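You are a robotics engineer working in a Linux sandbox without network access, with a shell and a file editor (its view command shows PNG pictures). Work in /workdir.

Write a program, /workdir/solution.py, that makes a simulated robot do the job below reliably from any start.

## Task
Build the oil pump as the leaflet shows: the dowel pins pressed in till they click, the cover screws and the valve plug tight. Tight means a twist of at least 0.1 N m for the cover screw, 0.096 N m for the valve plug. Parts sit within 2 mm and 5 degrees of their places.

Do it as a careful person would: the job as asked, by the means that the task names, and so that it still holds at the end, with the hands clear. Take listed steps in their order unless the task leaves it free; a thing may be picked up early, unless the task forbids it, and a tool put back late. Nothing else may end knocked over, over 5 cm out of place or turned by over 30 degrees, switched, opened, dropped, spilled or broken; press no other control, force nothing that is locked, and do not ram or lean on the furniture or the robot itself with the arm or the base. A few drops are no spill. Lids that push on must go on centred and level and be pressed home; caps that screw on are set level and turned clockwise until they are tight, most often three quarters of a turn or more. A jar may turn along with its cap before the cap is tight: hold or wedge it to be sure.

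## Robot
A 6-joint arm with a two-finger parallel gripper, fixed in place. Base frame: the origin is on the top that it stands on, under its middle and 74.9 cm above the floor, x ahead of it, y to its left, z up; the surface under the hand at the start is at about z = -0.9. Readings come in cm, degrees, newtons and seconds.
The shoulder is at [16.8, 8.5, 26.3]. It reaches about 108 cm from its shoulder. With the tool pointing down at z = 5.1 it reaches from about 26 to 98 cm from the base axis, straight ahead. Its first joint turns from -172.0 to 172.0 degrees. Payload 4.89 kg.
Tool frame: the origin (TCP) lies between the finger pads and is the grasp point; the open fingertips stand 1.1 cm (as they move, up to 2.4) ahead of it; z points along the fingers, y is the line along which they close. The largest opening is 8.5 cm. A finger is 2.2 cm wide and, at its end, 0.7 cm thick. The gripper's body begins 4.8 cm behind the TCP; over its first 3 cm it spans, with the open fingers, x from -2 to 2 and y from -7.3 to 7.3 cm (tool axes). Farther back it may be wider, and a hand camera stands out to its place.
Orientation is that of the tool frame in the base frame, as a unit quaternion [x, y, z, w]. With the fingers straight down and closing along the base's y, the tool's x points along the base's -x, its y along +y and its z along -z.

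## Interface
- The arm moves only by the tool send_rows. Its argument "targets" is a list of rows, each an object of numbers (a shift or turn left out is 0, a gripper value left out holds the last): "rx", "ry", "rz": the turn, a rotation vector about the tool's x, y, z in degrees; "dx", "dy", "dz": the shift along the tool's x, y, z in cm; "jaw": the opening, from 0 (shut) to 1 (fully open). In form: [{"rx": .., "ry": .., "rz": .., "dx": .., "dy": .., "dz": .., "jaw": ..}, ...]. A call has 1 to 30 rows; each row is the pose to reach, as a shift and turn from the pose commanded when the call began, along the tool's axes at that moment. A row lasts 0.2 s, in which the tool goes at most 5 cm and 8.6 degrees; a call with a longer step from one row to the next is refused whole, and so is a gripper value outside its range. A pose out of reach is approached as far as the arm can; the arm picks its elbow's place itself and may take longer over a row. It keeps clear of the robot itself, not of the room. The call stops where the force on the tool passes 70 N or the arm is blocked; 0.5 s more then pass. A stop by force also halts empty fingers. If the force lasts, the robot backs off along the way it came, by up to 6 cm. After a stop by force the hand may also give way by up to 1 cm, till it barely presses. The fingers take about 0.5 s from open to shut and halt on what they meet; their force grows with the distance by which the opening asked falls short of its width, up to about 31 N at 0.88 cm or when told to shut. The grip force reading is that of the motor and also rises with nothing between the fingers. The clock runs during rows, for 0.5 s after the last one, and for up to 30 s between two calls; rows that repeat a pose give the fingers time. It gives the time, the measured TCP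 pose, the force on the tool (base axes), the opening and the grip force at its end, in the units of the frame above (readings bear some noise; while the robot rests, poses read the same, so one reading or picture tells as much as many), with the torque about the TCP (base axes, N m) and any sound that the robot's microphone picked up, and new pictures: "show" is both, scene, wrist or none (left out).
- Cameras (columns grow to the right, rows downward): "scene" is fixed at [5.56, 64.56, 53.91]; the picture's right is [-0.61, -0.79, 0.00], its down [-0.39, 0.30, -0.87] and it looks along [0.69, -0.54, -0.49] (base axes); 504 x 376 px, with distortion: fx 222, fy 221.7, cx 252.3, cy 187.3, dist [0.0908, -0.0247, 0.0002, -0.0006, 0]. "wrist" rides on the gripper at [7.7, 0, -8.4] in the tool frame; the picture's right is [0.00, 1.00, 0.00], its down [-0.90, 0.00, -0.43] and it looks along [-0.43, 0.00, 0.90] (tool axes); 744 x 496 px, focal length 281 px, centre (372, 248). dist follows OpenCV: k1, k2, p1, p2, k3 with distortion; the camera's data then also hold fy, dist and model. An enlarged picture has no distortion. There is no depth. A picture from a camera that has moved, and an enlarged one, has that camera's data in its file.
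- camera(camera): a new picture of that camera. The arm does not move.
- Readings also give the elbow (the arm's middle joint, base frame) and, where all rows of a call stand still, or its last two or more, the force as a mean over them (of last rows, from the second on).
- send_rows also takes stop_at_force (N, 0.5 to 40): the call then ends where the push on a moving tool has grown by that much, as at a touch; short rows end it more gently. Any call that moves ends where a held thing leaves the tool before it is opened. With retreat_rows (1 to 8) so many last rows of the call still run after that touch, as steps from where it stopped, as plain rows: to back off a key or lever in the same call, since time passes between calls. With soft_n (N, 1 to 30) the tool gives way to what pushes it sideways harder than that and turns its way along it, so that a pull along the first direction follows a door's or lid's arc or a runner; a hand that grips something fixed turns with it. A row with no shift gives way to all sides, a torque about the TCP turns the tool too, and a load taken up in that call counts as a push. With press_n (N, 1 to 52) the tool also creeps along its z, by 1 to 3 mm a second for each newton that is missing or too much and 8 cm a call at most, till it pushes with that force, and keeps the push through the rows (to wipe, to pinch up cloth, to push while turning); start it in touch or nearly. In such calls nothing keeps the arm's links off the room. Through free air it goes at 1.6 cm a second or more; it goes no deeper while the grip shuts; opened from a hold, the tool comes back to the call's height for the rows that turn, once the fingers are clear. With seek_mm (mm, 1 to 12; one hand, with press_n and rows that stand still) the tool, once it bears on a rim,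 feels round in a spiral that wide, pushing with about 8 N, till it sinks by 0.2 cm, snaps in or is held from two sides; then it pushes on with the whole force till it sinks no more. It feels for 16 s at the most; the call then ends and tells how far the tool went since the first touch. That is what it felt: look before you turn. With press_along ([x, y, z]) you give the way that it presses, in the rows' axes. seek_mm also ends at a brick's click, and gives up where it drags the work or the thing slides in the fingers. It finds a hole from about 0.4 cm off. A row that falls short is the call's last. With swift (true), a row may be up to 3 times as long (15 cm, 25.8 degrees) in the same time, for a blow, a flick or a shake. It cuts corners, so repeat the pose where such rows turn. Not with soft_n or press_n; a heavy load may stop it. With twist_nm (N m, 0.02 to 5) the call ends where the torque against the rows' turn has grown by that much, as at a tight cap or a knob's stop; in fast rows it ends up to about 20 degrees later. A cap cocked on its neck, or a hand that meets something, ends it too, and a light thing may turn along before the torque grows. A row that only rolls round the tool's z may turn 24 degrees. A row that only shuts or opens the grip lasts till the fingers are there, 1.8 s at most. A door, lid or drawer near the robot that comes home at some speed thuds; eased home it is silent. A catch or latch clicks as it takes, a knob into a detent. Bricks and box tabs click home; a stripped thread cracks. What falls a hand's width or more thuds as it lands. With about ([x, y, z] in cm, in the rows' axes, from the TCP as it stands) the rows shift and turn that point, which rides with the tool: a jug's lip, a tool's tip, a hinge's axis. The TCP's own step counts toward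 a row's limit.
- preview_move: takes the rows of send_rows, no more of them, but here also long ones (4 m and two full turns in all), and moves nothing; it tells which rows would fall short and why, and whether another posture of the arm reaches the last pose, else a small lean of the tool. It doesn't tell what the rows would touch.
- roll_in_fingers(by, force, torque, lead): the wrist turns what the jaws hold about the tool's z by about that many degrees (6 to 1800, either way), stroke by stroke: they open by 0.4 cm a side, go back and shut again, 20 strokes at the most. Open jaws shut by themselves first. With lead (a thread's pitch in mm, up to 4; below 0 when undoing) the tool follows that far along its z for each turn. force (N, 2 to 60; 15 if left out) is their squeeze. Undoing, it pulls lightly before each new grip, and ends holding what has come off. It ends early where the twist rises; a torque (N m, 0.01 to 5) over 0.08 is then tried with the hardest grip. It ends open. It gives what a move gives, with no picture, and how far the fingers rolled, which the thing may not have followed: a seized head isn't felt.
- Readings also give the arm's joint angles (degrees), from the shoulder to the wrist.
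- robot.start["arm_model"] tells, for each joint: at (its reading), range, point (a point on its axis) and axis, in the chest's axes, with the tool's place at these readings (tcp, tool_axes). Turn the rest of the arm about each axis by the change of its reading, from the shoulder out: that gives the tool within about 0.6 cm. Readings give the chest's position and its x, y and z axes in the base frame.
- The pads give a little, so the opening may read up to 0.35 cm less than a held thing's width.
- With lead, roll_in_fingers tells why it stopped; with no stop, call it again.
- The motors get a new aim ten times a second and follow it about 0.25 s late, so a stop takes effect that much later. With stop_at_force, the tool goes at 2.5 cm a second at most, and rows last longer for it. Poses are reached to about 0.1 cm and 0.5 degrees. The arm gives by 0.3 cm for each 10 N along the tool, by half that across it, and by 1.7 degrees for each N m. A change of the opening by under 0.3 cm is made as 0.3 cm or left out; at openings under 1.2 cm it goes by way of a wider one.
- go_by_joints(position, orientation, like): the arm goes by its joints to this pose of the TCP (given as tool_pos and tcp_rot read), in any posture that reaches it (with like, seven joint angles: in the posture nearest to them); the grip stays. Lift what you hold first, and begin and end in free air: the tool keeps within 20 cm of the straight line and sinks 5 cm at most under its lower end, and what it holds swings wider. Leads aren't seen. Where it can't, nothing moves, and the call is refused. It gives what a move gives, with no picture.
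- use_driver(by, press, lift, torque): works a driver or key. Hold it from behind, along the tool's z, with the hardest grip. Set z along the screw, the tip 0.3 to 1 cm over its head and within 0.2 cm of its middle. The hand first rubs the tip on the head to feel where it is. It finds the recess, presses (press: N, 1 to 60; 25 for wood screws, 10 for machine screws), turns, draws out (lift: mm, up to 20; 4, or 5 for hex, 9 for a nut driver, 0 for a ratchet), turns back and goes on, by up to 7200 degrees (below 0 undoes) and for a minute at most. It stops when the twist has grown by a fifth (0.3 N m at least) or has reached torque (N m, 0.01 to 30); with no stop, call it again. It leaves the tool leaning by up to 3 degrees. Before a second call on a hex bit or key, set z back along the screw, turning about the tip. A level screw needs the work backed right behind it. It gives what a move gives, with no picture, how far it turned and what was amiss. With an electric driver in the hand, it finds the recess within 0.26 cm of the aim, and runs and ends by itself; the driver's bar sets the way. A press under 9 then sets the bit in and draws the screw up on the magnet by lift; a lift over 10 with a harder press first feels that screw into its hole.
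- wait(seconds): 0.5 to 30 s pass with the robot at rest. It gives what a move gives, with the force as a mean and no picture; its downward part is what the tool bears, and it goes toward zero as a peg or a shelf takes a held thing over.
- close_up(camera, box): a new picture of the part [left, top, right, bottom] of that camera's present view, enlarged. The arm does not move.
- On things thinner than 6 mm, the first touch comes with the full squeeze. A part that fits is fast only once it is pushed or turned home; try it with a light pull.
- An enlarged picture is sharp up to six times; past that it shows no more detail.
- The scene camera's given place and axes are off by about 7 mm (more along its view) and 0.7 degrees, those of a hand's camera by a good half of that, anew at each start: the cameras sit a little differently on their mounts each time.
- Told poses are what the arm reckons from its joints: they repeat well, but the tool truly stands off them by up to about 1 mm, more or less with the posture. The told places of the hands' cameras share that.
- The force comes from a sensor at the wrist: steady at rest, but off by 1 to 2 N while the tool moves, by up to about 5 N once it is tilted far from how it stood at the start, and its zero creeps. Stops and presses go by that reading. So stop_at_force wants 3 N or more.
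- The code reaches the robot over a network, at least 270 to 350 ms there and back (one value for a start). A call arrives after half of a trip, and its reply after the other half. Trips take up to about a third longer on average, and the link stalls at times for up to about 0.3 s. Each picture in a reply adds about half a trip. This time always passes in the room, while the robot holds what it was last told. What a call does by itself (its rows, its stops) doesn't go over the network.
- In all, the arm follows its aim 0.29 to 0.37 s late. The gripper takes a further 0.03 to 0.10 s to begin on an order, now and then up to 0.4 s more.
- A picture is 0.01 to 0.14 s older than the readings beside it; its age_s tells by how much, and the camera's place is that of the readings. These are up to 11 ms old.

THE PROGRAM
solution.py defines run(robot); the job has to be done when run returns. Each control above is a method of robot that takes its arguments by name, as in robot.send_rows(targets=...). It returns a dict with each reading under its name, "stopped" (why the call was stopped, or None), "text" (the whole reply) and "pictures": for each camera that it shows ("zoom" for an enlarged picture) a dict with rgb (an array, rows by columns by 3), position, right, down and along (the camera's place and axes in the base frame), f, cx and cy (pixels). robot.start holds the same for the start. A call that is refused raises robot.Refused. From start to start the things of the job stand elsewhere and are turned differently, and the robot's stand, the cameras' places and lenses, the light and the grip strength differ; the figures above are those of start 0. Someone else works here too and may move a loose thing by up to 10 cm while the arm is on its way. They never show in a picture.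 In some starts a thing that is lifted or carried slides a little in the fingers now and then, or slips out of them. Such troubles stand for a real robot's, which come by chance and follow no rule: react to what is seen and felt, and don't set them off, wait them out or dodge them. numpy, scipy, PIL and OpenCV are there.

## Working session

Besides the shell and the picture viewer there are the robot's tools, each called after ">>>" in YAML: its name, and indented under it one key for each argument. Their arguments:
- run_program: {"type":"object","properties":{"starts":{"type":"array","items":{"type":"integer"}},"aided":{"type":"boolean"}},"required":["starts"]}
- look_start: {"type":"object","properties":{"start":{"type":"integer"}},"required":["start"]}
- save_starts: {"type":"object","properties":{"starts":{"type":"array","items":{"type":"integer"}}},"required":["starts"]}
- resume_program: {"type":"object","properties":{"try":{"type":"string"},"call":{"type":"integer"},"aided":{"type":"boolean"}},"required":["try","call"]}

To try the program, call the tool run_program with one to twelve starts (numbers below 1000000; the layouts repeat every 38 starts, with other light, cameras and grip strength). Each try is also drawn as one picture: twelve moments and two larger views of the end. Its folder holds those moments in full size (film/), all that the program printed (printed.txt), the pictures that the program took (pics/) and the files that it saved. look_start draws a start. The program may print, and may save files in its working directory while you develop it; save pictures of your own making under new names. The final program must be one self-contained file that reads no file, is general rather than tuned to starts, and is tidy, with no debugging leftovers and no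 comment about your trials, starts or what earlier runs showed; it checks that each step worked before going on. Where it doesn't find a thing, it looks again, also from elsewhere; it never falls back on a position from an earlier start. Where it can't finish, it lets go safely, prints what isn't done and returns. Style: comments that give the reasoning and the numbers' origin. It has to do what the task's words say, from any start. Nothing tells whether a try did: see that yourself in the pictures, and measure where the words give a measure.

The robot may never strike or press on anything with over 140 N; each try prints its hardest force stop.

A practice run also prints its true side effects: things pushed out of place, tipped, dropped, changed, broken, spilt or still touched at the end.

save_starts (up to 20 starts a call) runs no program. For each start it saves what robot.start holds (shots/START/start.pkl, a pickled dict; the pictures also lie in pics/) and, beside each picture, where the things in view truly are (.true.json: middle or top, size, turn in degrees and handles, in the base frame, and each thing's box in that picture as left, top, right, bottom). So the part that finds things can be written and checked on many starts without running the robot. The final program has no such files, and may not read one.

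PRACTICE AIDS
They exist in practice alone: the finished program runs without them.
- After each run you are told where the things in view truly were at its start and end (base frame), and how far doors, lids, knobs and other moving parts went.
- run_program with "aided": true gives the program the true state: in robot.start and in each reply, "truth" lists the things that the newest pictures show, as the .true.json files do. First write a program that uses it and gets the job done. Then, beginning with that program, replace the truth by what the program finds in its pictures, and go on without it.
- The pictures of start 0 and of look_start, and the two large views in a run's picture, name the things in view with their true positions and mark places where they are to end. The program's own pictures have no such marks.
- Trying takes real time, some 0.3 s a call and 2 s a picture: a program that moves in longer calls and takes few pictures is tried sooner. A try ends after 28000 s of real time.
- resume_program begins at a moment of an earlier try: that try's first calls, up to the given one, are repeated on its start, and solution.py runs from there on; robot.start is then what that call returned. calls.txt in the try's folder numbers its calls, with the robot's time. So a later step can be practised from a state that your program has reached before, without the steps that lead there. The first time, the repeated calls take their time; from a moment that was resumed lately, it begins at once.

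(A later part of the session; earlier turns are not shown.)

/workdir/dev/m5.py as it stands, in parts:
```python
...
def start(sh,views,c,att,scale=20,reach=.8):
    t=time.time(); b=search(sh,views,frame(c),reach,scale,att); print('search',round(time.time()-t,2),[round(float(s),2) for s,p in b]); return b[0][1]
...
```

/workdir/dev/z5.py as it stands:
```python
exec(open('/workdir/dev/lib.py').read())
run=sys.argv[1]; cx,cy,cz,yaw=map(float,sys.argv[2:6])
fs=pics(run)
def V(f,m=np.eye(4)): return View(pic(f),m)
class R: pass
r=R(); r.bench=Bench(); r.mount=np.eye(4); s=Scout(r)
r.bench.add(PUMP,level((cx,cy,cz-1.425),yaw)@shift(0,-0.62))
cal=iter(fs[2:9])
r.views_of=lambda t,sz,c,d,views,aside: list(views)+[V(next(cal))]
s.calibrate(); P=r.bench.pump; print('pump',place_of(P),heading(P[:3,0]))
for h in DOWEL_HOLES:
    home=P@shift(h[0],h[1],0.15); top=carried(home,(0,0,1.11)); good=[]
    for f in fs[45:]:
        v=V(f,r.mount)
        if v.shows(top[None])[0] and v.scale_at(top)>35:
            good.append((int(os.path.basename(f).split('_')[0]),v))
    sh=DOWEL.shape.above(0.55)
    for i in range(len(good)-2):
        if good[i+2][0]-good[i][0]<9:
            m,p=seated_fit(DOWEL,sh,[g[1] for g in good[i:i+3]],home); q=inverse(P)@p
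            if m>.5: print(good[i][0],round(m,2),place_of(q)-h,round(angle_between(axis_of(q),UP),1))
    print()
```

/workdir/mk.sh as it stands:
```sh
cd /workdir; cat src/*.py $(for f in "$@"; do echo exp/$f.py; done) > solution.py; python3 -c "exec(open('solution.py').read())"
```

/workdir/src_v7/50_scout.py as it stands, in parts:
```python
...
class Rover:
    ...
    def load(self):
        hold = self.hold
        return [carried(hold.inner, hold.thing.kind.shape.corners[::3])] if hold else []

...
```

```bash
cd /workdir && ls shots | head -50; python3 - <<'E'
import json,glob
f=sorted(glob.glob('shots/*/pics/*.true.json'))[0]; print(f); print(open(f).read()[:1500])
E
grep -h -B1 -A1 'snap' runs/058*/log.txt | grep -v hover | grep -v '^--' | cut -c1-150 | head -50
```

```text
0
1
10
11
12
13
14
15
16
17
18
19
2
20
21
22
23
24
25
26
27
28
29
3
30
31
32
33
34
35
36
37
4
5
6
7
8
9
shots/0/pics/000_scene.true.json
{"time_s": 0.0, "things": [{"name": "outer rotor", "centre": [73.5, -28.9, 3.2], "size": [5.0, 4.9, 2.3], "yaw": 143.0, "tilt": 0, "foot_top_z": [2.0, 4.3], "box": [305, 163, 315, 171]}, {"name": "inner rotor", "centre": [46.1, -8.0, 2.0], "size": [2.4, 2.4, 5.7], "yaw": -86.0, "tilt": 0, "foot_top_z": [-0.9, 4.8], "box": [325, 197, 334, 211]}, {"name": "pump cover", "centre": [58.0, -32.4, 0.6], "size": [8.4, 8.2, 2.9], "yaw": 138.0, "tilt": 0, "foot_top_z": [-0.9, 2.0], "box": [328, 176, 346, 187]}, {"name": "relief plunger", "centre": [30.5, 8.3, 0.1], "size": [1.4, 1.4, 2.0], "yaw": -161.0, "tilt": 0, "foot_top_z": [-0.9, 1.1], "box": [337, 243, 341, 250]}, {"name": "relief spring", "centre": [40.3, 1.8, 0.2], "size": [1.2, 1.2, 2.1], "yaw": 131.0, "tilt": 0, "foot_top_z": [-0.9, 1.2], "box": [324, 221, 328, 227]}, {"name": "dowel pin", "centre": [60.7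, 2.5, -0.5], "size": [0.8, 0.8, 2.2], "yaw": -45.0, "tilt": 90, "foot_top_z": [-0.9, -0.1]}, {"name": "cover screw", "centre": [55.8, 28.5, -0.5], "size": [1.1, 1.1, 2.2], "yaw": 174.0, "tilt": 80, "foot_top_z": [-1.3, 0.3]}, {"name": "cover screw", "centre": [31.1, 21.6, -0.5], "size": [1.1, 1.1, 2.2], "yaw": -179.0, "tilt": 80, "foot_top_z": [-1.3, 0.3]}, {"name": "cover screw", "centre": [28.3, 19.6, -0.5], "size": [1.1, 1.1, 2.2], "yaw": 87.0, "tilt": 80, "foot_top_z": [-1.3, 0.3]}, {"name": "valve plug", "centre": [53.3, 16.6, 0.2], "size": [2.3, 2.3, 2.1], "yaw": -84.0, "tilt": 0, "foot_top_z": [-0.9, 1.2], "box": [27
[324 484]  press_on dowel pin 15
[328 493]    ! None stopped in row 18: the force on the tool changed by as much as was asked; the commanded po [] [3.21 1.23 3.56] t179.9 h31 y-29.3 F
[328 493]    feel True [ 0.02 -0.07  2.21] F[-1.0, -0.1, 1.2] Tz-0.01 o0.0 snap
[338 504]  seated dowel pin 0.81 [3.25 1.48 0.09] t5.3 h166 y0.0
[396 591]    ! None None [] [-3.25  1.53  2.66] t179.9 h158 y45.5 F[-2.8, -1.2, 8.8] Tz0.01 o0.76 snap
[408 608]  seated dowel pin 0.80 [-3.24  1.5   0.17] t1.7 h87 y0.0
[398 563]    ! None None [] [3.27 1.46 2.72] t179.7 h-40 y-110.7 F[-0.9, 1.2, 9.5] Tz0.02 o0.76 snap
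[410 577]  seated dowel pin 0.77 [3.28 1.56 0.11] t3.3 h-143 y-0.0
[502 724]    ! None None [] [-3.17  1.52  2.53] t179.5 h168 y99.6 F[1.3, -0.3, 9.1] Tz0.02 o0.76 snap
[514 739]  seated dowel pin 0.83 [-3.2   1.48  0.09] t0.7 h-103 y-0.0
[336 487]    ! None None [] [3.23 1.5  2.61] t179.8 h-3 y34.9 F[-2.4, 0.8, 8.9] Tz0.01 o0.8 snap
[348 502]  seated dowel pin 0.84 [3.24 1.47 0.07] t1.3 h74 y0.0
[395 572]    ! None None [] [-3.22  1.48  2.73] t179.9 h-160 y169.9 F[-2.0, 1.2, 9.0] Tz0.02 o0.8 snap
[407 587]  seated dowel pin 0.66 [-3.24  1.49  0.1 ] t3.5 h-68 y0.0
[309 434]    ! None None [] [3.26 1.48 2.6 ] t179.9 h103 y-24.3 F[-0.8, -0.1, 9.2] Tz-0.02 o0.81 snap
[321 448]  seated dowel pin 0.80 [3.22 1.51 0.07] t1.4 h-23 y0.0
[369 522]    ! None None [] [-3.26  1.49  2.69] t179.5 h-98 y140.9 F[-1.3, 2.9, 9.9] Tz0.01 o0.78 snap
[381 536]  seated dowel pin 0.70 [-3.25  1.49  0.15] t0.7 h118 y-0.0
[374 528]    ! None None [] [3.23 1.55 2.72] t179.7 h81 y70.0 F[-2.2, 0.1, 9.6] Tz0.0 o0.81 snap
[386 540]  seated dowel pin 0.80 [3.23 1.48 0.14] t2.6 h98 y-0.0
[340 457]    ! None None [] [3.31 1.57 2.6 ] t180.0 h0 y24.9 F[-0.7, 2.0, 9.2] Tz0.03 o0.8 snap
[352 470]  seated dowel pin 0.85 [3.28 1.49 0.12] t1.6 h-13 y0.0
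[398 537]    ! None None [] [-3.28  1.57  2.92] t179.7 h157 y39.9 F[-1.7, 2.5, 9.5] Tz0.01 o0.76 snap
[410 550]  seated dowel pin 0.78 [-3.27  1.46  0.15] t1.3 h173 y0.0
[308 446]    ! None None [] [3.15 1.56 2.66] t179.9 h100 y-27.3 F[-3.4, 1.4, 11.5] Tz0.01 o0.81 snap
[320 461]  seated dowel pin 0.80 [3.22 1.51 0.1 ] t4.2 h159 y0.0
[368 533]    ! None None [] [-3.29  1.57  2.64] t179.9 h-110 y92.9 F[-0.1, 3.7, 9.6] Tz-0.01 o0.81 snap
[380 548]  seated dowel pin 0.78 [-3.24  1.53  0.16] t2.4 h126 y0.0
[371 546]    ! None None [] [3.22 1.52 2.85] t179.8 h11 y-116.3 F[-2.7, 0.4, 9.8] Tz0.05 o0.8 snap
[383 560]  seated dowel pin 0.82 [3.23 1.47 0.13] t1.5 h-96 y-0.0
[431 634]    ! None None [] [-3.35  1.51  2.63] t179.8 h-42 y138.5 F[-2.4, 0.6, 10.9] Tz0.05 o0.8 snap
[443 649]  seated dowel pin 0.84 [-3.28  1.47  0.06] t1.4 h147 y-0.0
[360 550]    ! None None [] [3.33 1.52 2.62] t179.9 h-42 y48.1 F[-2.2, 1.6, 9.7] Tz0.01 o0.82 snap
[372 565]  seated dowel pin 0.73 [3.3  1.53 0.03] t0.2 h49 y0.0
[446 683]    ! None None [] [-3.21  1.61  2.59] t179.7 h134 y92.9 F[-0.4, 1.0, 9.6] Tz0.01 o0.75 snap
[458 699]  seated dowel pin 0.72 [-3.25  1.5   0.07] t1.5 h-47 y0.0
[319 464]    ! None None [] [3.24 1.49 2.62] t179.8 h-57 y63.5 F[0.2, -0.1, 8.4] Tz0.01 o0.78 snap
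[331 479]  seated dowel pin 0.78 [3.28 1.48 0.14] t1.2 h133 y0.0
[404 598]    ! None None [] [-3.29  1.45  2.89] t179.9 h161 y138.4 F[-3.0, -1.5, 9.2] Tz0.0 o0.81 snap
[416 612]  seated dowel pin 0.82 [-3.28  1.48  0.18] t0.4 h141 y-0.0
[366 513]    ! None None [] [3.36 1.49 2.71] t179.6 h130 y-120.8 F[-3.2, -0.7, 11.0] Tz0.0 o0.81 snap
[378 527]  seated dowel pin 0.78 [3.32 1.49 0.05] t3.7 h-127 y-0.0
[606 876]    ! None None [] [-3.24  1.47  2.81] t179.9 h89 y88.8 F[-1.3, 2.9, 9.4] Tz0.02 o0.75 snap
[618 890]  seated dowel pin 0.69 [-3.22  1.44  0.18] t4.1 h170 y0.0
[383 520]    ! None None [] [3.22 1.5  2.62] t179.7 h22 y-102.4 F[-1.4, 6.0, 9.8] Tz0.02 o0.76 snap
[395 533]  seated dowel pin 0.74 [3.24 1.51 0.12] t0.4 h141 y-0.0
[443 606]    ! None None [] [-3.27  1.54  2.63] t179.9 h-155 y137.6 F[-0.2, 1.9, 9.7] Tz0.0 o0.8 snap
[455 619]  seated dowel pin 0.83 [-3.26  1.51  0.12] t2.5 h99 y0.0
```

```bash
cd /workdir && python3 - <<'E'
import cv2,glob,numpy as np,os,json
out=[]
fs=sorted(glob.glob(f'runs/062_start114908/pics/*_zoom.png'),key=lambda f:int(os.path.basename(f).split('_')[0]))
for f in fs:
    n=int(os.path.basename(f).split('_')[0])
    if 455<n<545:
        o=cv2.resize(cv2.imread(f),(372,248)); o=(255*(o/255.)**.8).astype(np.uint8); p=json.load(open(f[:-4]+'.json'))
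        cv2.putText(o,f"{n} {p.get('time','')}",(5,240),0,.6,(0,255,0),2); out.append(o)
print(p)
while len(out)%4: out.append(0*out[0])
cv2.imwrite('pics/m.png',np.vstack([np.hstack(out[i:i+4]) for i in range(0,len(out),4)]))
E
sed -n '418,500p' runs/062_start114908/calls.txt | tr '\n' ';'
```

```text
{'position': [48.38, 42.85, 20.59], 'right': [0.8688, -0.4951, 0.0007], 'down': [-0.4869, -0.8543, 0.1823], 'along': [-0.0896, -0.1587, -0.9833], 'f': 1048.7, 'cx': 366.4, 'cy': 152.9, 'age_s': 0.017}
418 646.2 s send_rows;419 646.7 s preview_move;420 648.4 s send_rows;421 648.9 s close_up;422 649.4 s preview_move;423 652.0 s send_rows;424 652.4 s close_up;425 653.0 s preview_move;426 656.1 s send_rows;427 656.5 s close_up;428 657.5 s preview_move;429 661.3 s send_rows;430 661.7 s close_up;431 662.3 s preview_move;432 664.9 s send_rows;433 665.3 s close_up;434 665.9 s preview_move;435 668.9 s send_rows;436 669.2 s close_up;437 670.4 s preview_move;438 670.9 s preview_move;439 671.3 s preview_move;440 674.9 s send_rows;441 679.1 s send_rows;442 679.6 s close_up;443 682.2 s send_rows;444 683.5 s send_rows;445 685.1 s send_rows;446 685.6 s preview_move;447 690.8 s send_rows;448 692.8 s send_rows;449 693.1 s close_up;450 695.3 s send_rows;451 698.0 s send_rows;452 699.4 s send_rows;453 701.1 s send_rows;454 701.6 s preview_move;455 703.6 s send_rows;456 704.0 s close_up;457 704.7 s preview_move;458 708.0 s send_rows;459 708.5 s close_up;460 709.1 s preview_move;461 711.6 s send_rows;462 712.0 s close_up;463 714.1 s send_rows;464 714.6 s preview_move;465 715.9 s send_rows;466 716.3 s close_up;467 716.9 s preview_move;468 719.3 s send_rows;469 719.7 s close_up;470 720.2 s preview_move;471 722.8 s send_rows;472 723.2 s close_up;473 724.0 s preview_move;474 725.3 s send_rows;475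 725.7 s close_up;476 726.3 s preview_move;477 728.9 s send_rows;478 729.2 s close_up;479 729.9 s preview_move;480 732.1 s send_rows;481 732.5 s close_up;482 733.7 s preview_move;483 734.2 s preview_move;484 734.6 s preview_move;485 741.6 s send_rows;486 744.0 s send_rows;487 746.8 s send_rows;488 747.3 s close_up;489 750.0 s send_rows;490 751.2 s send_rows;491 752.8 s send_rows;492 753.3 s preview_move;493 757.5 s send_rows;494 759.5 s send_rows;495 759.8 s close_up;496 761.6 s send_rows;497 764.8 s send_rows;498 766.2 s send_rows;499 767.9 s send_rows;500 768.4 s preview_move;
```

View /workdir/pics/m.png

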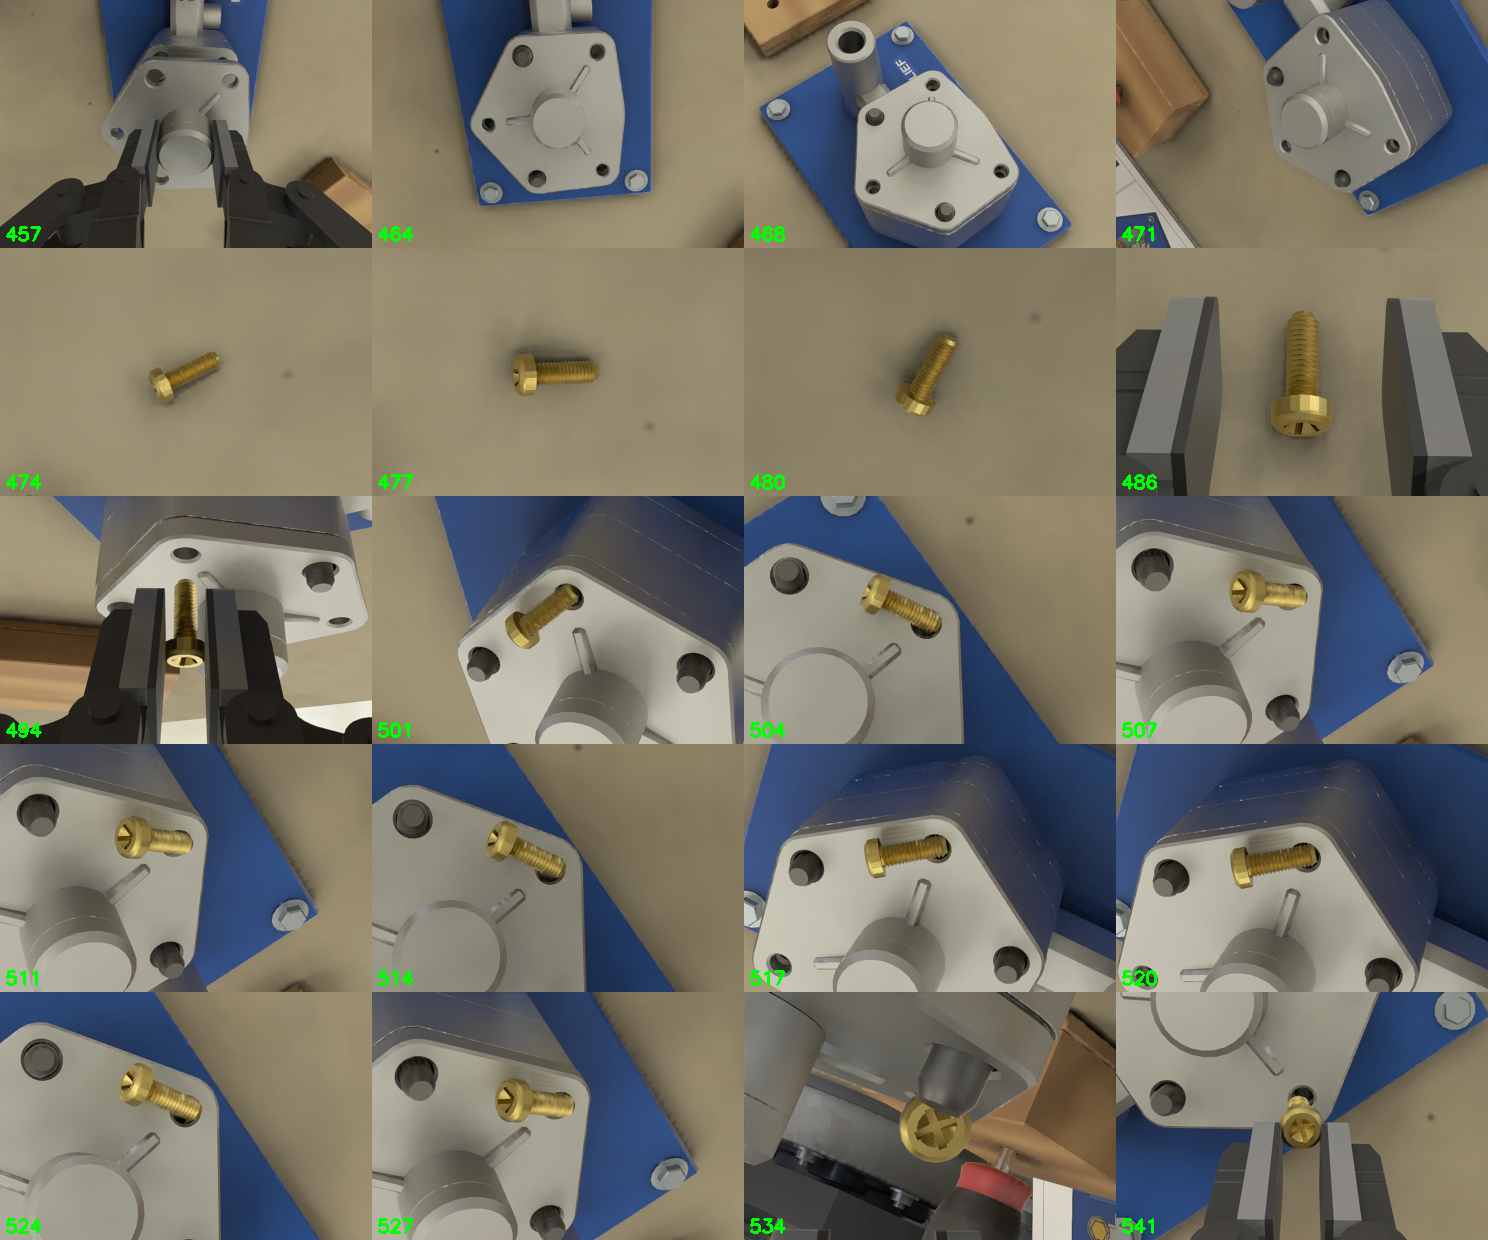

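```bash
cd /workdir && (python3 dev/z5.py 062_start191462 63.7 0.3 7.0 139 > /tmp/a1 &  python3 dev/z5.py 062_start986872 37.8 -57.0 6.9 85 > /tmp/a2 & python3 dev/z5.py 061_start929009 65.2 -10.1 6.9 130 > /tmp/a3 & wait); cat /tmp/a1 /tmp/a2 /tmp/a3; sed -n '395,420p' runs/062_start114908/calls.txt | tr '\n' ';'; cp solution.py dev/final_candidate_2.py; md5sum solution.py; bash mk.sh dbg dbg2
```

```text
pump [64.11  0.8   5.52] 139.1473482724582
354 0.76 [-0.    0.03  0.64] 1.1
357 0.62 [-0.09  0.06  0.68] 3.3
379 0.77 [ 0.01 -0.01  0.11] 1.9
479 0.69 [-0.01 -0.05  0.14] 2.7
516 0.82 [ 0.03 -0.03  0.16] 1.5
731 0.67 [-0.01  0.01  0.1 ] 1.2
734 0.7 [-0.01 -0.02  0.13] 0.8

416 0.87 [-0.04 -0.01  0.7 ] 3.7
419 0.86 [-0.03 -0.04  0.69] 2.1
441 0.87 [ 0.   -0.    0.15] 2.4
479 0.69 [ 0.05 -0.05  0.17] 4.8
716 0.73 [0.01 0.01 0.17] 4.4
719 0.74 [ 0.   -0.05  0.21] 3.4
722 0.75 [-0.04 -0.02  0.18] 1.6

pump [ 38.36 -56.91   5.44] 84.27022807139579
373 0.79 [0.02 0.03 0.67] 2.1
376 0.61 [ 0.01 -0.11  0.84] 1.7
398 0.79 [0.02 0.02 0.18] 2.6
569 0.74 [-0.05 -0.01  0.15] 2.0
825 0.78 [0.   0.06 0.19] 2.3

485 0.72 [-0.    0.05  0.82] 0.9
488 0.81 [-0.01  0.05  0.82] 1.0
511 0.82 [-0.02 -0.03  0.18] 2.2
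569 0.64 [-0.08 -0.01  0.19] 2.8
643 0.76 [-0.07  0.    0.22] 2.1
807 0.78 [-0.01  0.07  0.18] 2.9
810 0.81 [-0.06  0.03  0.15] 0.2
813 0.76 [-0.04  0.04  0.19] 1.3
816 0.77 [-0.    0.02  0.19] 2.8

pump [65.73 -9.79  5.51] 130.13807975767102
346 0.76 [-0.07 -0.02  0.81] 3.0
349 0.71 [-0.11 -0.07  0.83] 0.9
372 0.59 [-0.14 -0.05  0.2 ] 2.1
475 0.54 [0.   0.   0.11] 1.2
511 0.62 [0.   0.02 0.12] 2.7

410 0.83 [-0.01 -0.11  0.81] 2.7
414 0.82 [-0.01 -0.15  0.86] 1.8
437 0.72 [-0.06 -0.08  0.19] 2.5
475 0.56 [-0.03 -0.02  0.19] 2.6
753 0.74 [-0.03 -0.07  0.15] 1.9
756 0.72 [-0.02 -0.04  0.17] 1.2
759 0.73 [-0.   -0.06  0.21] 1.5
762 0.77 [-0.01 -0.02  0.15] 0.8

395 601.8 s close_up;396 602.5 s preview_move;397 604.9 s send_rows;398 605.3 s close_up;399 605.9 s preview_move;400 608.7 s send_rows;401 609.0 s close_up;402 613.2 s preview_move;403 613.6 s preview_move;404 614.0 s preview_move;405 618.4 s send_rows;406 622.0 s send_rows;407 622.4 s close_up;408 625.7 s send_rows;409 627.7 s send_rows;410 629.4 s send_rows;411 629.9 s preview_move;412 634.1 s send_rows;413 635.7 s send_rows;414 636.1 s close_up;415 639.1 s send_rows;416 643.0 s send_rows;417 644.4 s send_rows;418 646.2 s send_rows;419 646.7 s preview_move;420 648.4 s send_rows;c5186e05c9f39248de9599743cf588f5  solution.py
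```

```bash
cd /workdir && cat > solution.py <<'E'
def run(robot):
    print(robot.start["text"][:600])
    r = robot.camera(camera="wrist")
    for t in r.get("truth") or []:
        if isinstance(t, dict) and any(k in t["name"] for k in ("dowel", "cover")): print(t["name"], t["centre"], t.get("tilt"), t.get("foot_top_z"))
    r = robot.camera(camera="scene")
    for t in r.get("truth") or []:
        if isinstance(t, dict) and any(k in t["name"] for k in ("dowel", "cover")): print("scene", t["name"], t["centre"], t.get("tilt"), t.get("foot_top_z"))
    robot.close_up(camera="wrist", box=[270, 220, 474, 356])
E
```

```text
(no output)
```

>>> resume_program:
  try: "062_start114908"
  call: 449
  aided: true

```text
start 114908: the program ran to its end; ended at 695 s after 3 calls; force stops 0; side effects: op screw0 is still touched; picture: runs/063_start114908/film.png
truly, at the start (base frame, cm): outer rotor middle [66.2, 57.3, 3.2], turned 171.0 degrees; inner rotor middle [50.3, 69.9, 0.3], turned 68.0 degrees; pump cover middle [50.4, 25.3, 0.6], turned -99.0 degrees; relief plunger middle [19.1, 53.0, 0.1], turned 15.0 degrees; relief spring middle [10.4, 54.3, 0.2], turned -129.0 degrees; dowel pin middle [46.8, 34.4, -0.5], turned -122.0 degrees; dowel pin middle [35.4, 38.8, 0.3], turned -20.0 degrees; cover screw middle [5.9, 34.3, -0.5], turned 122.0 degrees; cover screw middle [4.5, 54.9, -0.5], turned -179.0 degrees; cover screw middle [14.7, 56.4, -0.5], turned -176.0 degrees; valve plug middle [23.1, 51.1, 0.2], turned -16.0 degrees; screw block middle [21.1, 41.8, 0.0], turned -174.0 degrees
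truly, at the end (base frame, cm): pump cover middle [46.3, 42.7, 6.6], turned -174.0 degrees; dowel pin middle [43.2, 41.5, 5.3], turned -171.0 degrees; dowel pin middle [49.7, 42.1, 5.2], turned -18.0 degrees; cover screw middle [46.6, 39.5, 7.8], turned -123.0 degrees; valve plug middle [23.1, 51.1, 0.2], turned -16.0 degrees; stubby screwdriver middle [36.1, 23.7, 4.8], turned -81.0 degrees; screwdriver stand middle [36.1, 24.0, 1.2], turned -175.0 degrees; screw block middle [21.1, 41.8, 0.0], turned -174.0 degrees; rotor block middle [62.8, 59.2, 0.6], turned 151.0 degrees; leaflet middle [48.5, 4.0, 12.4], turned -172.0 degrees
3.84 times; it has an f, cx and cy of its own
pump cover [46.3, 42.7, 6.6] 0 [5.1, 8.0]
dowel pin [43.2, 41.5, 5.3] 178 [4.2, 6.4]
dowel pin [49.7, 42.1, 5.2] 178 [4.1, 6.3]
cover screw [46.6, 39.5, 7.8] 0 [6.7, 8.9]
scene pump cover [46.3, 42.7, 6.6] 0 [5.1, 8.0]
scene dowel pin [43.2, 41.5, 5.3] 178 [4.2, 6.4]
scene dowel pin [49.7, 42.1, 5.2] 178 [4.1, 6.3]
scene cover screw [46.6, 39.5, 7.8] 0 [6.7, 8.9]
```

>>> resume_program:
  try: "062_start114908"
  call: 451
  aided: true

```text
start 114908: the program ran to its end; ended at 700 s after 3 calls; force stops 0; side effects: op screw0 is still touched; picture: runs/064_start114908/film.png
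truly, at the start (base frame, cm): outer rotor middle [66.2, 57.3, 3.2], turned 171.0 degrees; inner rotor middle [50.3, 69.9, 0.3], turned 68.0 degrees; pump cover middle [50.4, 25.3, 0.6], turned -99.0 degrees; relief plunger middle [19.1, 53.0, 0.1], turned 15.0 degrees; relief spring middle [10.4, 54.3, 0.2], turned -129.0 degrees; dowel pin middle [46.8, 34.4, -0.5], turned -122.0 degrees; dowel pin middle [35.4, 38.8, 0.3], turned -20.0 degrees; cover screw middle [5.9, 34.3, -0.5], turned 122.0 degrees; cover screw middle [4.5, 54.9, -0.5], turned -179.0 degrees; cover screw middle [14.7, 56.4, -0.5], turned -176.0 degrees; valve plug middle [23.1, 51.1, 0.2], turned -16.0 degrees; screw block middle [21.1, 41.8, 0.0], turned -174.0 degrees
truly, at the end (base frame, cm): pump cover middle [46.3, 42.7, 6.6], turned -174.0 degrees; dowel pin middle [43.2, 41.5, 5.3], turned -171.0 degrees; cover screw middle [46.6, 39.6, 6.1], turned -123.0 degrees; valve plug middle [23.1, 51.1, 0.2], turned -16.0 degrees; stubby screwdriver middle [36.1, 23.7, 4.8], turned -81.0 degrees; screwdriver stand middle [36.1, 24.0, 1.2], turned -175.0 degrees; screw block middle [21.1, 41.8, 0.0], turned -174.0 degrees; rotor block middle [62.8, 59.2, 0.6], turned 151.0 degrees; leaflet middle [48.5, 4.0, 12.4], turned -172.0 degrees
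time: 698.0
tool_pos: [46.01, 37.94, 8.37]
tcp_rot: [-0.566, 0.781, 0.156, 0.214]
ft_force: [0.7, -1.3, 0.4]
wrist_torque: [0.12, 0.11, 0.1]
opening: 1.06
finger_force: 31.9
joint angles: [18.4, 29.8, 0.0, 132.3, 181.4, 65.7, -49.3]
elbow: [25.8, 7.31, 63.19]
joints allow a turn about the tool's z of: [220.0, -120.0]
chest position: [0.01, -0.0, 26.31]
chest axes: [[1.0, 0.0, 0.0], [0.0, 1.0, 0.0], [0.0, 0.0, 1.0]]
pump cover [46.3, 42.7, 6.6] 0 [5.1, 8.0]
dowel pin [43.2, 41.5, 5.3] 178 [4.2, 6.4]
cover screw [46.6, 39.6, 6.1] 0 [5.0, 7.2]
scene pump cover [46.3, 42.7, 6.6] 0 [5.1, 8.0]
scene dowel pin [43.2, 41.5, 5.3] 178 [4.2, 6.4]
scene cover screw [46.6, 39.6, 6.1] 0 [5.0, 7.2]
```

>>> resume_program:
  try: "062_start114908"
  call: 416
  aided: true

```text
start 114908: the program ran to its end; ended at 645 s after 3 calls; force stops 0; side effects: op cover is still touched; picture: runs/065_start114908/film.png
truly, at the start (base frame, cm): outer rotor middle [66.2, 57.3, 3.2], turned 171.0 degrees; inner rotor middle [50.3, 69.9, 0.3], turned 68.0 degrees; pump cover middle [50.4, 25.3, 0.6], turned -99.0 degrees; relief plunger middle [19.1, 53.0, 0.1], turned 15.0 degrees; relief spring middle [10.4, 54.3, 0.2], turned -129.0 degrees; dowel pin middle [46.8, 34.4, -0.5], turned -122.0 degrees; dowel pin middle [35.4, 38.8, 0.3], turned -20.0 degrees; cover screw middle [5.9, 34.3, -0.5], turned 122.0 degrees; cover screw middle [4.5, 54.9, -0.5], turned -179.0 degrees; cover screw middle [14.7, 56.4, -0.5], turned -176.0 degrees; valve plug middle [23.1, 51.1, 0.2], turned -16.0 degrees; screw block middle [21.1, 41.8, 0.0], turned -174.0 degrees
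truly, at the end (base frame, cm): pump cover middle [46.3, 42.7, 6.6], turned -174.0 degrees; dowel pin middle [43.2, 41.5, 5.3], turned -171.0 degrees; dowel pin middle [49.7, 42.1, 5.2], turned -18.0 degrees; valve plug middle [23.1, 51.1, 0.2], turned -16.0 degrees; stubby screwdriver middle [36.1, 23.7, 4.8], turned -81.0 degrees; screwdriver stand middle [36.1, 24.0, 1.2], turned -175.0 degrees; rotor block middle [62.8, 59.2, 0.6], turned 151.0 degrees; screw block middle [21.1, 41.8, 0.0], turned -174.0 degrees; leaflet middle [48.5, 4.0, 12.4], turned -172.0 degrees
time: 643.0
tool_pos: [45.98, 43.27, 8.42]
tcp_rot: [-0.049, 0.999, 0.001, 0.004]
ft_force: [-0.4, -1.0, 2.9]
wrist_torque: [-0.05, 0.04, 0.01]
opening: 2.81
finger_force: 31.9
joint angles: [34.2, 31.3, 0.0, 108.9, 140.6, 90.2, 28.5]
elbow: [23.9, 13.01, 62.59]
joints allow a turn about the tool's z of: [140.0, -200.0]
chest position: [0.01, -0.0, 26.31]
chest axes: [[1.0, 0.0, 0.0001], [0.0, 1.0, 0.0], [-0.0001, 0.0, 1.0]]
pump cover [46.3, 42.7, 6.6] 0 [5.1, 8.0]
dowel pin [43.2, 41.5, 5.3] 178 [4.2, 6.4]
dowel pin [49.7, 42.1, 5.2] 178 [4.1, 6.3]
scene pump cover [46.3, 42.7, 6.6] 0 [5.1, 8.0]
scene dowel pin [43.2, 41.5, 5.3] 178 [4.2, 6.4]
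scene dowel pin [49.7, 42.1, 5.2] 178 [4.1, 6.3]
```

>>> resume_program:
  try: "062_start114908"
  call: 452
  aided: true

```text
start 114908: the program ran to its end; ended at 701 s after 3 calls; force stops 0; side effects: none; picture: runs/066_start114908/film.png
truly, at the start (base frame, cm): outer rotor middle [66.2, 57.3, 3.2], turned 171.0 degrees; inner rotor middle [50.3, 69.9, 0.3], turned 68.0 degrees; pump cover middle [50.4, 25.3, 0.6], turned -99.0 degrees; relief plunger middle [19.1, 53.0, 0.1], turned 15.0 degrees; relief spring middle [10.4, 54.3, 0.2], turned -129.0 degrees; dowel pin middle [46.8, 34.4, -0.5], turned -122.0 degrees; dowel pin middle [35.4, 38.8, 0.3], turned -20.0 degrees; cover screw middle [5.9, 34.3, -0.5], turned 122.0 degrees; cover screw middle [4.5, 54.9, -0.5], turned -179.0 degrees; cover screw middle [14.7, 56.4, -0.5], turned -176.0 degrees; valve plug middle [23.1, 51.1, 0.2], turned -16.0 degrees; screw block middle [21.1, 41.8, 0.0], turned -174.0 degrees
truly, at the end (base frame, cm): pump cover middle [46.4, 42.6, 6.6], turned -174.0 degrees; dowel pin middle [43.2, 41.4, 5.5], turned -169.0 degrees; cover screw middle [47.4, 39.9, 6.2], turned -66.0 degrees; valve plug middle [23.1, 51.1, 0.2], turned -16.0 degrees; stubby screwdriver middle [36.1, 23.7, 4.8], turned -81.0 degrees; screwdriver stand middle [36.1, 24.0, 1.2], turned -175.0 degrees; screw block middle [21.1, 41.8, 0.0], turned -174.0 degrees; rotor block middle [62.8, 59.2, 0.6], turned 151.0 degrees; leaflet middle [48.5, 4.0, 12.4], turned -172.0 degrees
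time: 699.4
tool_pos: [46.04, 37.88, 8.3]
tcp_rot: [-0.568, 0.781, 0.154, 0.211]
ft_force: [0.4, -0.4, 0.5]
mean force: [0.45, -0.37, 1.51]
wrist_torque: [0.0, 0.08, 0.06]
opening: 1.88
finger_force: 0.1
joint angles: [18.4, 29.8, 0.0, 132.1, 180.9, 65.9, -49.6]
elbow: [25.82, 7.29, 63.19]
joints allow a turn about the tool's z of: [220.0, -120.0]
chest position: [0.01, -0.0, 26.31]
chest axes: [[1.0, 0.0, 0.0], [0.0, 1.0, 0.0], [0.0, 0.0, 1.0]]
pump cover [46.4, 42.6, 6.6] 0 [5.1, 8.0]
dowel pin [43.2, 41.4, 5.5] 177 [4.4, 6.6]
cover screw [47.4, 39.9, 6.2] 75 [5.1, 7.2]
scene pump cover [46.4, 42.6, 6.6] 0 [5.1, 8.0]
scene dowel pin [43.2, 41.4, 5.5] 177 [4.4, 6.6]
scene cover screw [47.4, 39.9, 6.2] 75 [5.1, 7.2]
```

```bash
cd /workdir && python3 - <<'E'
import cv2,glob,numpy as np
out=[]
for r in '064','066':
    for f in sorted(glob.glob(f'runs/{r}_start114908/pics/*_zoom.png'))[-1:]:
        o=cv2.imread(f); out.append((255*(o/255.)**.6).astype(np.uint8))
cv2.imwrite('pics/m.png',np.hstack(out))
E
```

```text
(no output)
```

View /workdir/pics/m.png

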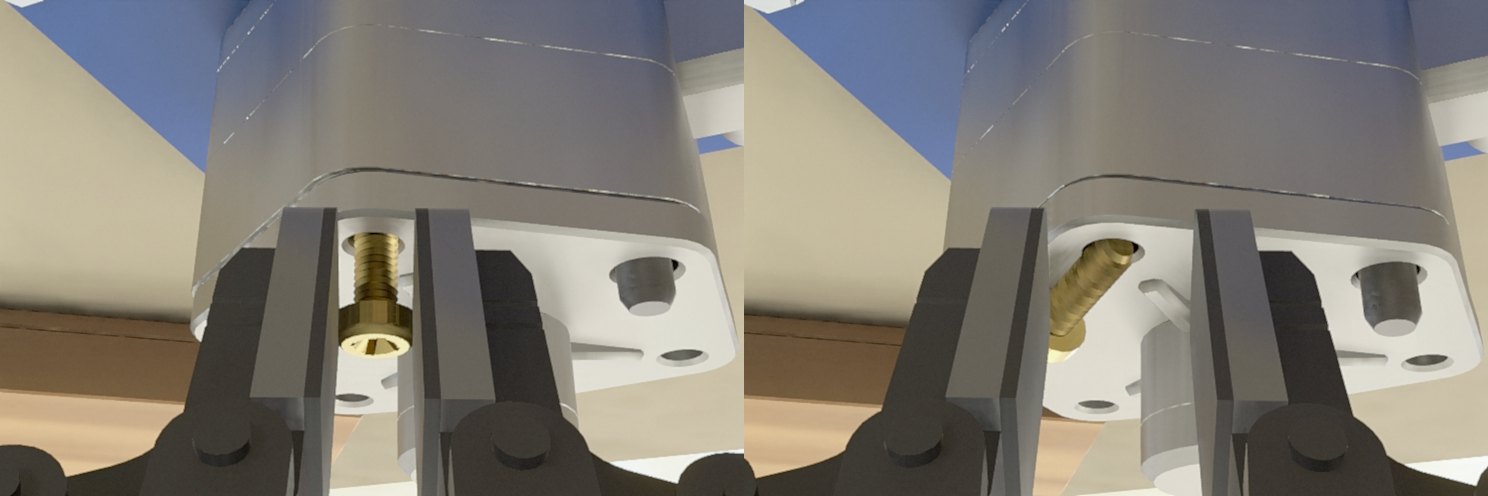

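```bash
cd /workdir && bash mk.sh && md5sum solution.py && wc -l solution.py && ls && cat src/80_build.py
```

```text
c5186e05c9f39248de9599743cf588f5  solution.py
2613 solution.py
dev
dump.py
exp
log.txt
mk.sh
mont.py
pics
runs
shots
showk.py
showp.py
solution.py
src
src_v1
src_v2
src_v3
src_v4
src_v5
src_v6
src_v7
start0
# ------------------------------------------------------------------------------------------------
# The steps of the leaflet
# ------------------------------------------------------------------------------------------------

# Heights of the parts' middles over the pump's face, from their sizes and their holes' depths.
ROTOR_HOME, PLUNGER_HOME, SPRING_HOME = -1.25, -3.2, -1.2
DOWEL_STARTED, DOWEL_HOME = 0.55, 0.15
SCREW_STARTED, SCREW_HOME = 0.62, 0.02
PLUG_STARTED, PLUG_HOME = 1.52, 1.1
SCREW_PITCH, PLUG_PITCH = 0.1, 0.15  # M6 and M16 x 1.5
SEATED = 0.5      # pictures show over 0.6 of a seated part's edges; an empty seat mimics up to 0.4
TOLERANCE = 0.15  # of a part's height; the task allows 0.2
TIGHT = 0.28      # N m: the task's 0.1 with ample margin for the wrist sensor's error of about 0.05


class Builder:
    """Every step can be begun anew after a setback: it first looks at what is already done."""

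    def __init__(self, robot):
        self.arm, self.bench = Arm(robot), Bench()
        self.rover = Rover(self.arm, self.bench)
        self.scout = Scout(self.rover)
        self.handler = Handler(self.scout)
        self.tight = set()  # the screws whose twist has grown

    def steps(self):
        return [("finding the things", self.survey),
                ("the outer rotor", self.fit_outer_rotor),
                ("the inner rotor", self.fit_inner_rotor),
                *((f"dowel pin {k + 1}", functools.partial(self.fit_dowel, hole))
                  for k, hole in enumerate(DOWEL_HOLES)),
                ("the cover", self.fit_cover),
                *((f"setting cover screw {k + 1}", functools.partial(self.set_screw, hole))
                  for k, hole in enumerate(SCREW_HOLES)),
                ("tightening the cover screws", self.tighten_screws),
                ("the relief plunger", functools.partial(self.fit_in_bore, PLUNGER, PLUNGER_HOME)),
                ("the relief spring", functools.partial(self.fit_in_bore, SPRING, SPRING_HOME)),
                ("the valve plug", self.fit_plug)]

    def persist(self, name, step):
        self.arm.sounds = ""
        for _ in range(10):
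            try:
                return step()
            except MISHAPS as mishap:
                print(f"{name}: {mishap}")
                self.handler.recover()
        raise Lost(f"{name} did not work out")

    def rise_to(self, z):
        self.arm.go(raised(self.arm.aim, max(1, z - place_of(self.arm.pose)[2])))

    def survey(self):
        self.bench.clear()
        self.rise_to(38)
        self.scout.survey()

    def on_pump(self, place, z, yaw=0.0):
        return self.bench.pump @ level((place[0], place[1], z), yaw)

    def on_cover(self, hole, z):
        return level(carried(self.bench.pose_of(COVER), hole - SHAFT + z * UP), 0)

    def stands_proud(self, part, pose, sunk_to):
        """How far a part stands above the pose, going by its edges above the height sunk_to in its
        own frame; infinity if it is not seen there. Deep in a bore, it shows only from above."""
        shape = part.kind.shape.above(sunk_to)
        top = carried(pose, (0, 0, shape.corners[:, 2].max()))
        depth = -self.bench.terrain(0, [part]).gap(top[None])
        slant = min(40, round(heading((depth, 0.25))))
        views = self.rover.views_of(top, shape.size, without=[part], slant=slant)
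        merit, found = seated_fit(part.kind, shape, views, pose)
        if merit < SEATED or self.bench.is_bare_face(part.kind, found):
            return np.inf
        part.pose, part.sunk_to = found, sunk_to
        return place_of(found - pose)[2]

    def put(self, kind, seat, rest, sunk_to, tolerance=TOLERANCE):
        """Lets a part go at its seat and sees that it comes to the pose rest; one that has hung up
        gets a light push."""
        for part in self.bench.loose(kind):
            if length(place_of(part.pose - rest)[:2]) < 1.5:
                if self.stands_proud(part, rest, sunk_to) < tolerance:
                    return part
        part = self.handler.take(kind, seat)
        self.handler.insert(seat)
        self.handler.let_go()
        proud = self.stands_proud(part, rest, sunk_to)
        if tolerance < proud < np.inf:
            self.handler.press_on(part, 6)
            proud = self.stands_proud(part, rest, sunk_to)
        if proud > tolerance:
            raise Setback(f"the {kind.name} is not seen in its place")
        return part

    def fit_outer_rotor(self):
        """It fills its pocket, so the fingers stay above the face and it slides the last 1 cm."""
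        home = self.on_pump((0, 0), ROTOR_HOME)
        seat = Seat(home @ shift(z=1.1), entry=1.35, shortfall=0.7,
                    mark=(PUMP_FACE, self.bench.pump), force=6)
        self.put(OUTER_ROTOR, seat, home, sunk_to=1.0).fitted = True

    def fit_inner_rotor(self):
        """Its four lobes mesh with the outer rotor's five, so it is turned 5/4 as far as that."""
        yaw = heading((inverse(self.bench.pump) @ self.bench.pose_of(OUTER_ROTOR))[:3, 0])
        home = self.on_pump(SHAFT, ROTOR_HOME, 1.25 * wrap(yaw, OUTER_ROTOR.period))
        seat = Seat(home, entry=4.05, shortfall=1.0, mark=(PUMP_FACE, self.bench.pump), force=6)
        self.put(INNER_ROTOR, seat, home, sunk_to=1.0).fitted = True

    def has_clicked(self):
        return "snap" in self.arm.sounds or "click" in self.arm.sounds

    def fit_dowel(self, hole):
        """The pin is stood in its hole, taken anew from above, and pushed till it clicks."""
        started = self.on_pump(hole, DOWEL_STARTED)
        seat = Seat(started, entry=0.56, shortfall=0.15, mark=(PUMP_FACE, self.bench.pump))
        pin = self.put(DOWEL, seat, started, sunk_to=0.0, tolerance=0.35)
        if not self.has_clicked():
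            self.push_by_sides(pin)
        for force in 15, 28, 40:  # a push fit takes up to 45 N; a stop overshoots by a few
            if not self.has_clicked():
                self.handler.press_on(pin, force)
        if self.stands_proud(pin, self.on_pump(hole, DOWEL_HOME), 0.0) > TOLERANCE:
            self.arm.sounds = ""
            raise Setback("the dowel pin has not gone home")
        pin.fitted = True

    def push_by_sides(self, pin):
        """The jaws keep the pin upright, but slip on it at about 20 N. Their tips begin 0.85 cm
        over the pump's face and stop short of it."""
        arm = self.arm
        place = np.r_[place_of(pin.pose)[:2], place_of(self.bench.pump)[2] + 0.85 + fingertip(0.77)]
        tools = hands_round(place)
        room = self.bench.terrain(0.5, [pin]).clearance(tools, 2.0)
        tool = self.handler.by_ease(tools[room >= room.max() - 0.1])[0]
        tool = self.handler.reach_round(pin, tool, 2.0)
        arm.set_jaws(0)
        for depth in np.arange(0.15, 1.5, 0.15):
            arm.follow([moved(tool, -depth * UP)] * 2)
            if self.has_clicked() or place_of(tool - arm.pose)[2] > 0.7:
                break
        arm.follow([arm.pose])
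        self.handler.let_go()

    def fit_cover(self):
        """It is held by its knob, and goes first over the rotor's shaft and then over the pins."""
        home = self.on_pump(SHAFT, 0)
        seat = Seat(home, entry=1.55, shortfall=0.15, mark=(PUMP_FACE, self.bench.pump), force=8)
        self.put(COVER, seat, home, sunk_to=0.1).fitted = True

    def set_screw(self, hole):
        """The screw is stood in the cover's hole, where it rests on the start of its thread."""
        started = self.on_cover(hole, SCREW_STARTED)
        cover = COVER.shape, self.bench.pose_of(COVER)
        seat = Seat(started, entry=1.11, shortfall=0.4, mark=cover)
        self.put(SCREW, seat, started, sunk_to=0.3, tolerance=0.25).fitted = True

    def tighten_screws(self):
        """The heads are measured once the screwdriver, which hides them, is back in its stand."""
        homes = [self.on_pump(hole, SCREW_HOME) for hole in SCREW_HOLES]
        screws = [self.bench.nearest(SCREW, home) for home in homes]
        for screw, hole in zip(screws, SCREW_HOLES):
            self.drive_home(screw, hole)
        self.return_driver()
        for screw, home in zip(screws, homes):
            if self.stands_proud(screw, home, 0.6) > TOLERANCE:
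                self.tight.remove(screw)
                raise Setback("a cover screw is not down on the cover")

    def drive_home(self, screw, hole):
        """A call of use_driver makes about two of a screw's six turns, and leaves the hand leaning.
        It also works the handle up between the pads; in its stand the screwdriver is taken anew."""
        for _ in range(14):
            if screw in self.tight:
                return
            middle = max(place_of(screw.pose - self.bench.pump)[2], SCREW_HOME)
            over_head = middle + SCREW.shape.corners[:, 2].max() + 0.6  # use_driver wants 0.3 to 1
            seat = Seat(self.on_cover(hole, over_head + DRIVER_TIP), entry=0.0, shortfall=0.0,
                        mark=(COVER.shape, self.bench.pose_of(COVER)), in_line=True)
            if not self.rover.hold:
                self.handler.take(DRIVER, seat)
            tool, inner = self.handler.line_up(seat), self.rover.hold.inner
            tip = carried(inner, -DRIVER_TIP * UP)  # 9.3 cm ahead of the TCP when freshly taken
            if length(tip[:2]) > 0.35 or tip[2] < 7.8 or angle_between(axis_of(inner), -UP) > 3.5:
                self.handler.put_down()
                continue
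            self.arm.go(tool, step=0.5)
            turned, stop = self.arm.drive(3000, TIGHT)
            screw.pose = moved(screw.pose, -SCREW_PITCH * turned / 360 * UP)
            if "twist" in stop:
                self.tight.add(screw)
            self.arm.lift(1.5)
        raise Setback("a cover screw does not get tight")

    def return_driver(self):
        for _ in range(3):
            if self.rover.hold:
                self.handler.put_down()
            driver = self.scout.find(DRIVER)
            if not self.scout.locate(driver):
                self.bench.forget(driver)
            elif apart(driver.pose, self.handler.driver_seat().pose) < 0.7:
                return
            else:
                self.handler.take(DRIVER, self.handler.driver_seat())
        raise Setback("the screwdriver is not back in its stand")

    def fit_in_bore(self, kind, z):
        """The fingers reach no deeper than the bore's mouth, from where the part slides down. Its
        height there is known less well, but the plug pushes home what may be left."""
        at_mouth = self.on_pump(VALVE_MOUTH, VALVE_MOUTH[2] - kind.shape.corners[:, 2].min())
        tower = TOWER_TOP, self.bench.pump
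        seat = Seat(at_mouth @ shift(z=-1.2), entry=1.2, shortfall=0.5, mark=tower)
        self.put(kind, seat, self.on_pump(VALVE_MOUTH, z), sunk_to=0.9, tolerance=0.6).fitted = True

    def fit_plug(self):
        """The plug is set level on its thread, and taken anew by its flats to be turned."""
        started = self.on_pump(VALVE_MOUTH, PLUG_STARTED)
        seat = Seat(started, entry=0.3, shortfall=0.1, mark=(TOWER_TOP, self.bench.pump))
        plug = self.put(PLUG, seat, started, sunk_to=-0.2, tolerance=0.2)
        self.screw_in(plug)
        if self.stands_proud(plug, self.on_pump(VALVE_MOUTH, PLUG_HOME), -0.2) > TOLERANCE:
            raise Setback("the valve plug is not down on its seat")
        plug.fitted = True

    def screw_in(self, plug):
        """Turns the plug by its flats, a third of a turn at a time, with the fingertips 0.2 cm over
        its flange. The hand follows the thread down; each stroke begins at a roll of about -90."""
        def turn_back():
            arm.roll(-60 * round((joints_for(arm.aim)[5] + 90) / 60), opening)

        arm, opening = self.arm, 3.1
        place = place_of(plug.pose) + (0.15 + fingertip(1.9)) * UP
        corner = heading(plug.pose[:3, 0])
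        tools = np.array([hand_down(place, corner + yaw) for yaw in range(0, 360, 60)])
        tool = tools[np.nan_to_num(np.abs(joints_for(tools)[:, 5] + 90), nan=360).argmin()]
        tool = self.handler.reach_round(plug, tool, opening)
        lowest = place_of(tool - plug.pose + self.on_pump(VALVE_MOUTH, PLUG_HOME))[2]
        for _ in range(20):
            idle = arm.twist
            sink = min(PLUG_PITCH / 3, place_of(arm.aim)[2] - lowest)
            met = arm.roll(120, 0, sink, step=5, twist_nm=0.08) or abs(arm.twist - idle) > 0.1
            for _ in range(12 if met else 0):
                if abs(arm.twist - idle) > TIGHT:
                    arm.follow([arm.pose])
                    return self.handler.let_go()
                arm.roll(2.5)
            if not arm.squeezes:
                raise Setback("the jaws have slipped off the valve plug")
            turn_back()
        raise Setback("the valve plug does not get tight")

    def withdraw(self):
        """Whatever is still held by now cannot be laid down, and is let go where it touches."""
        if self.arm.squeezes:
            height = place_of(self.arm.aim)[2] - self.bench.floor
            with suppress(Setback):
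                self.arm.feel(moved(self.arm.aim, -height * UP), 4, step=0.5)
            with suppress(Setback):
                self.handler.let_go()
        with suppress(Setback):
            self.rise_to(25)


def run(robot):
    builder = Builder(robot)
    steps = builder.steps()
    try:
        while steps:
            builder.persist(*steps[0])
            steps.pop(0)
        print("The pump is built.")
    except Lost as reason:
        print(f"Stopped, as {reason}. Not done: {', '.join(name for name, _ in steps)}.")
    builder.withdraw()
```

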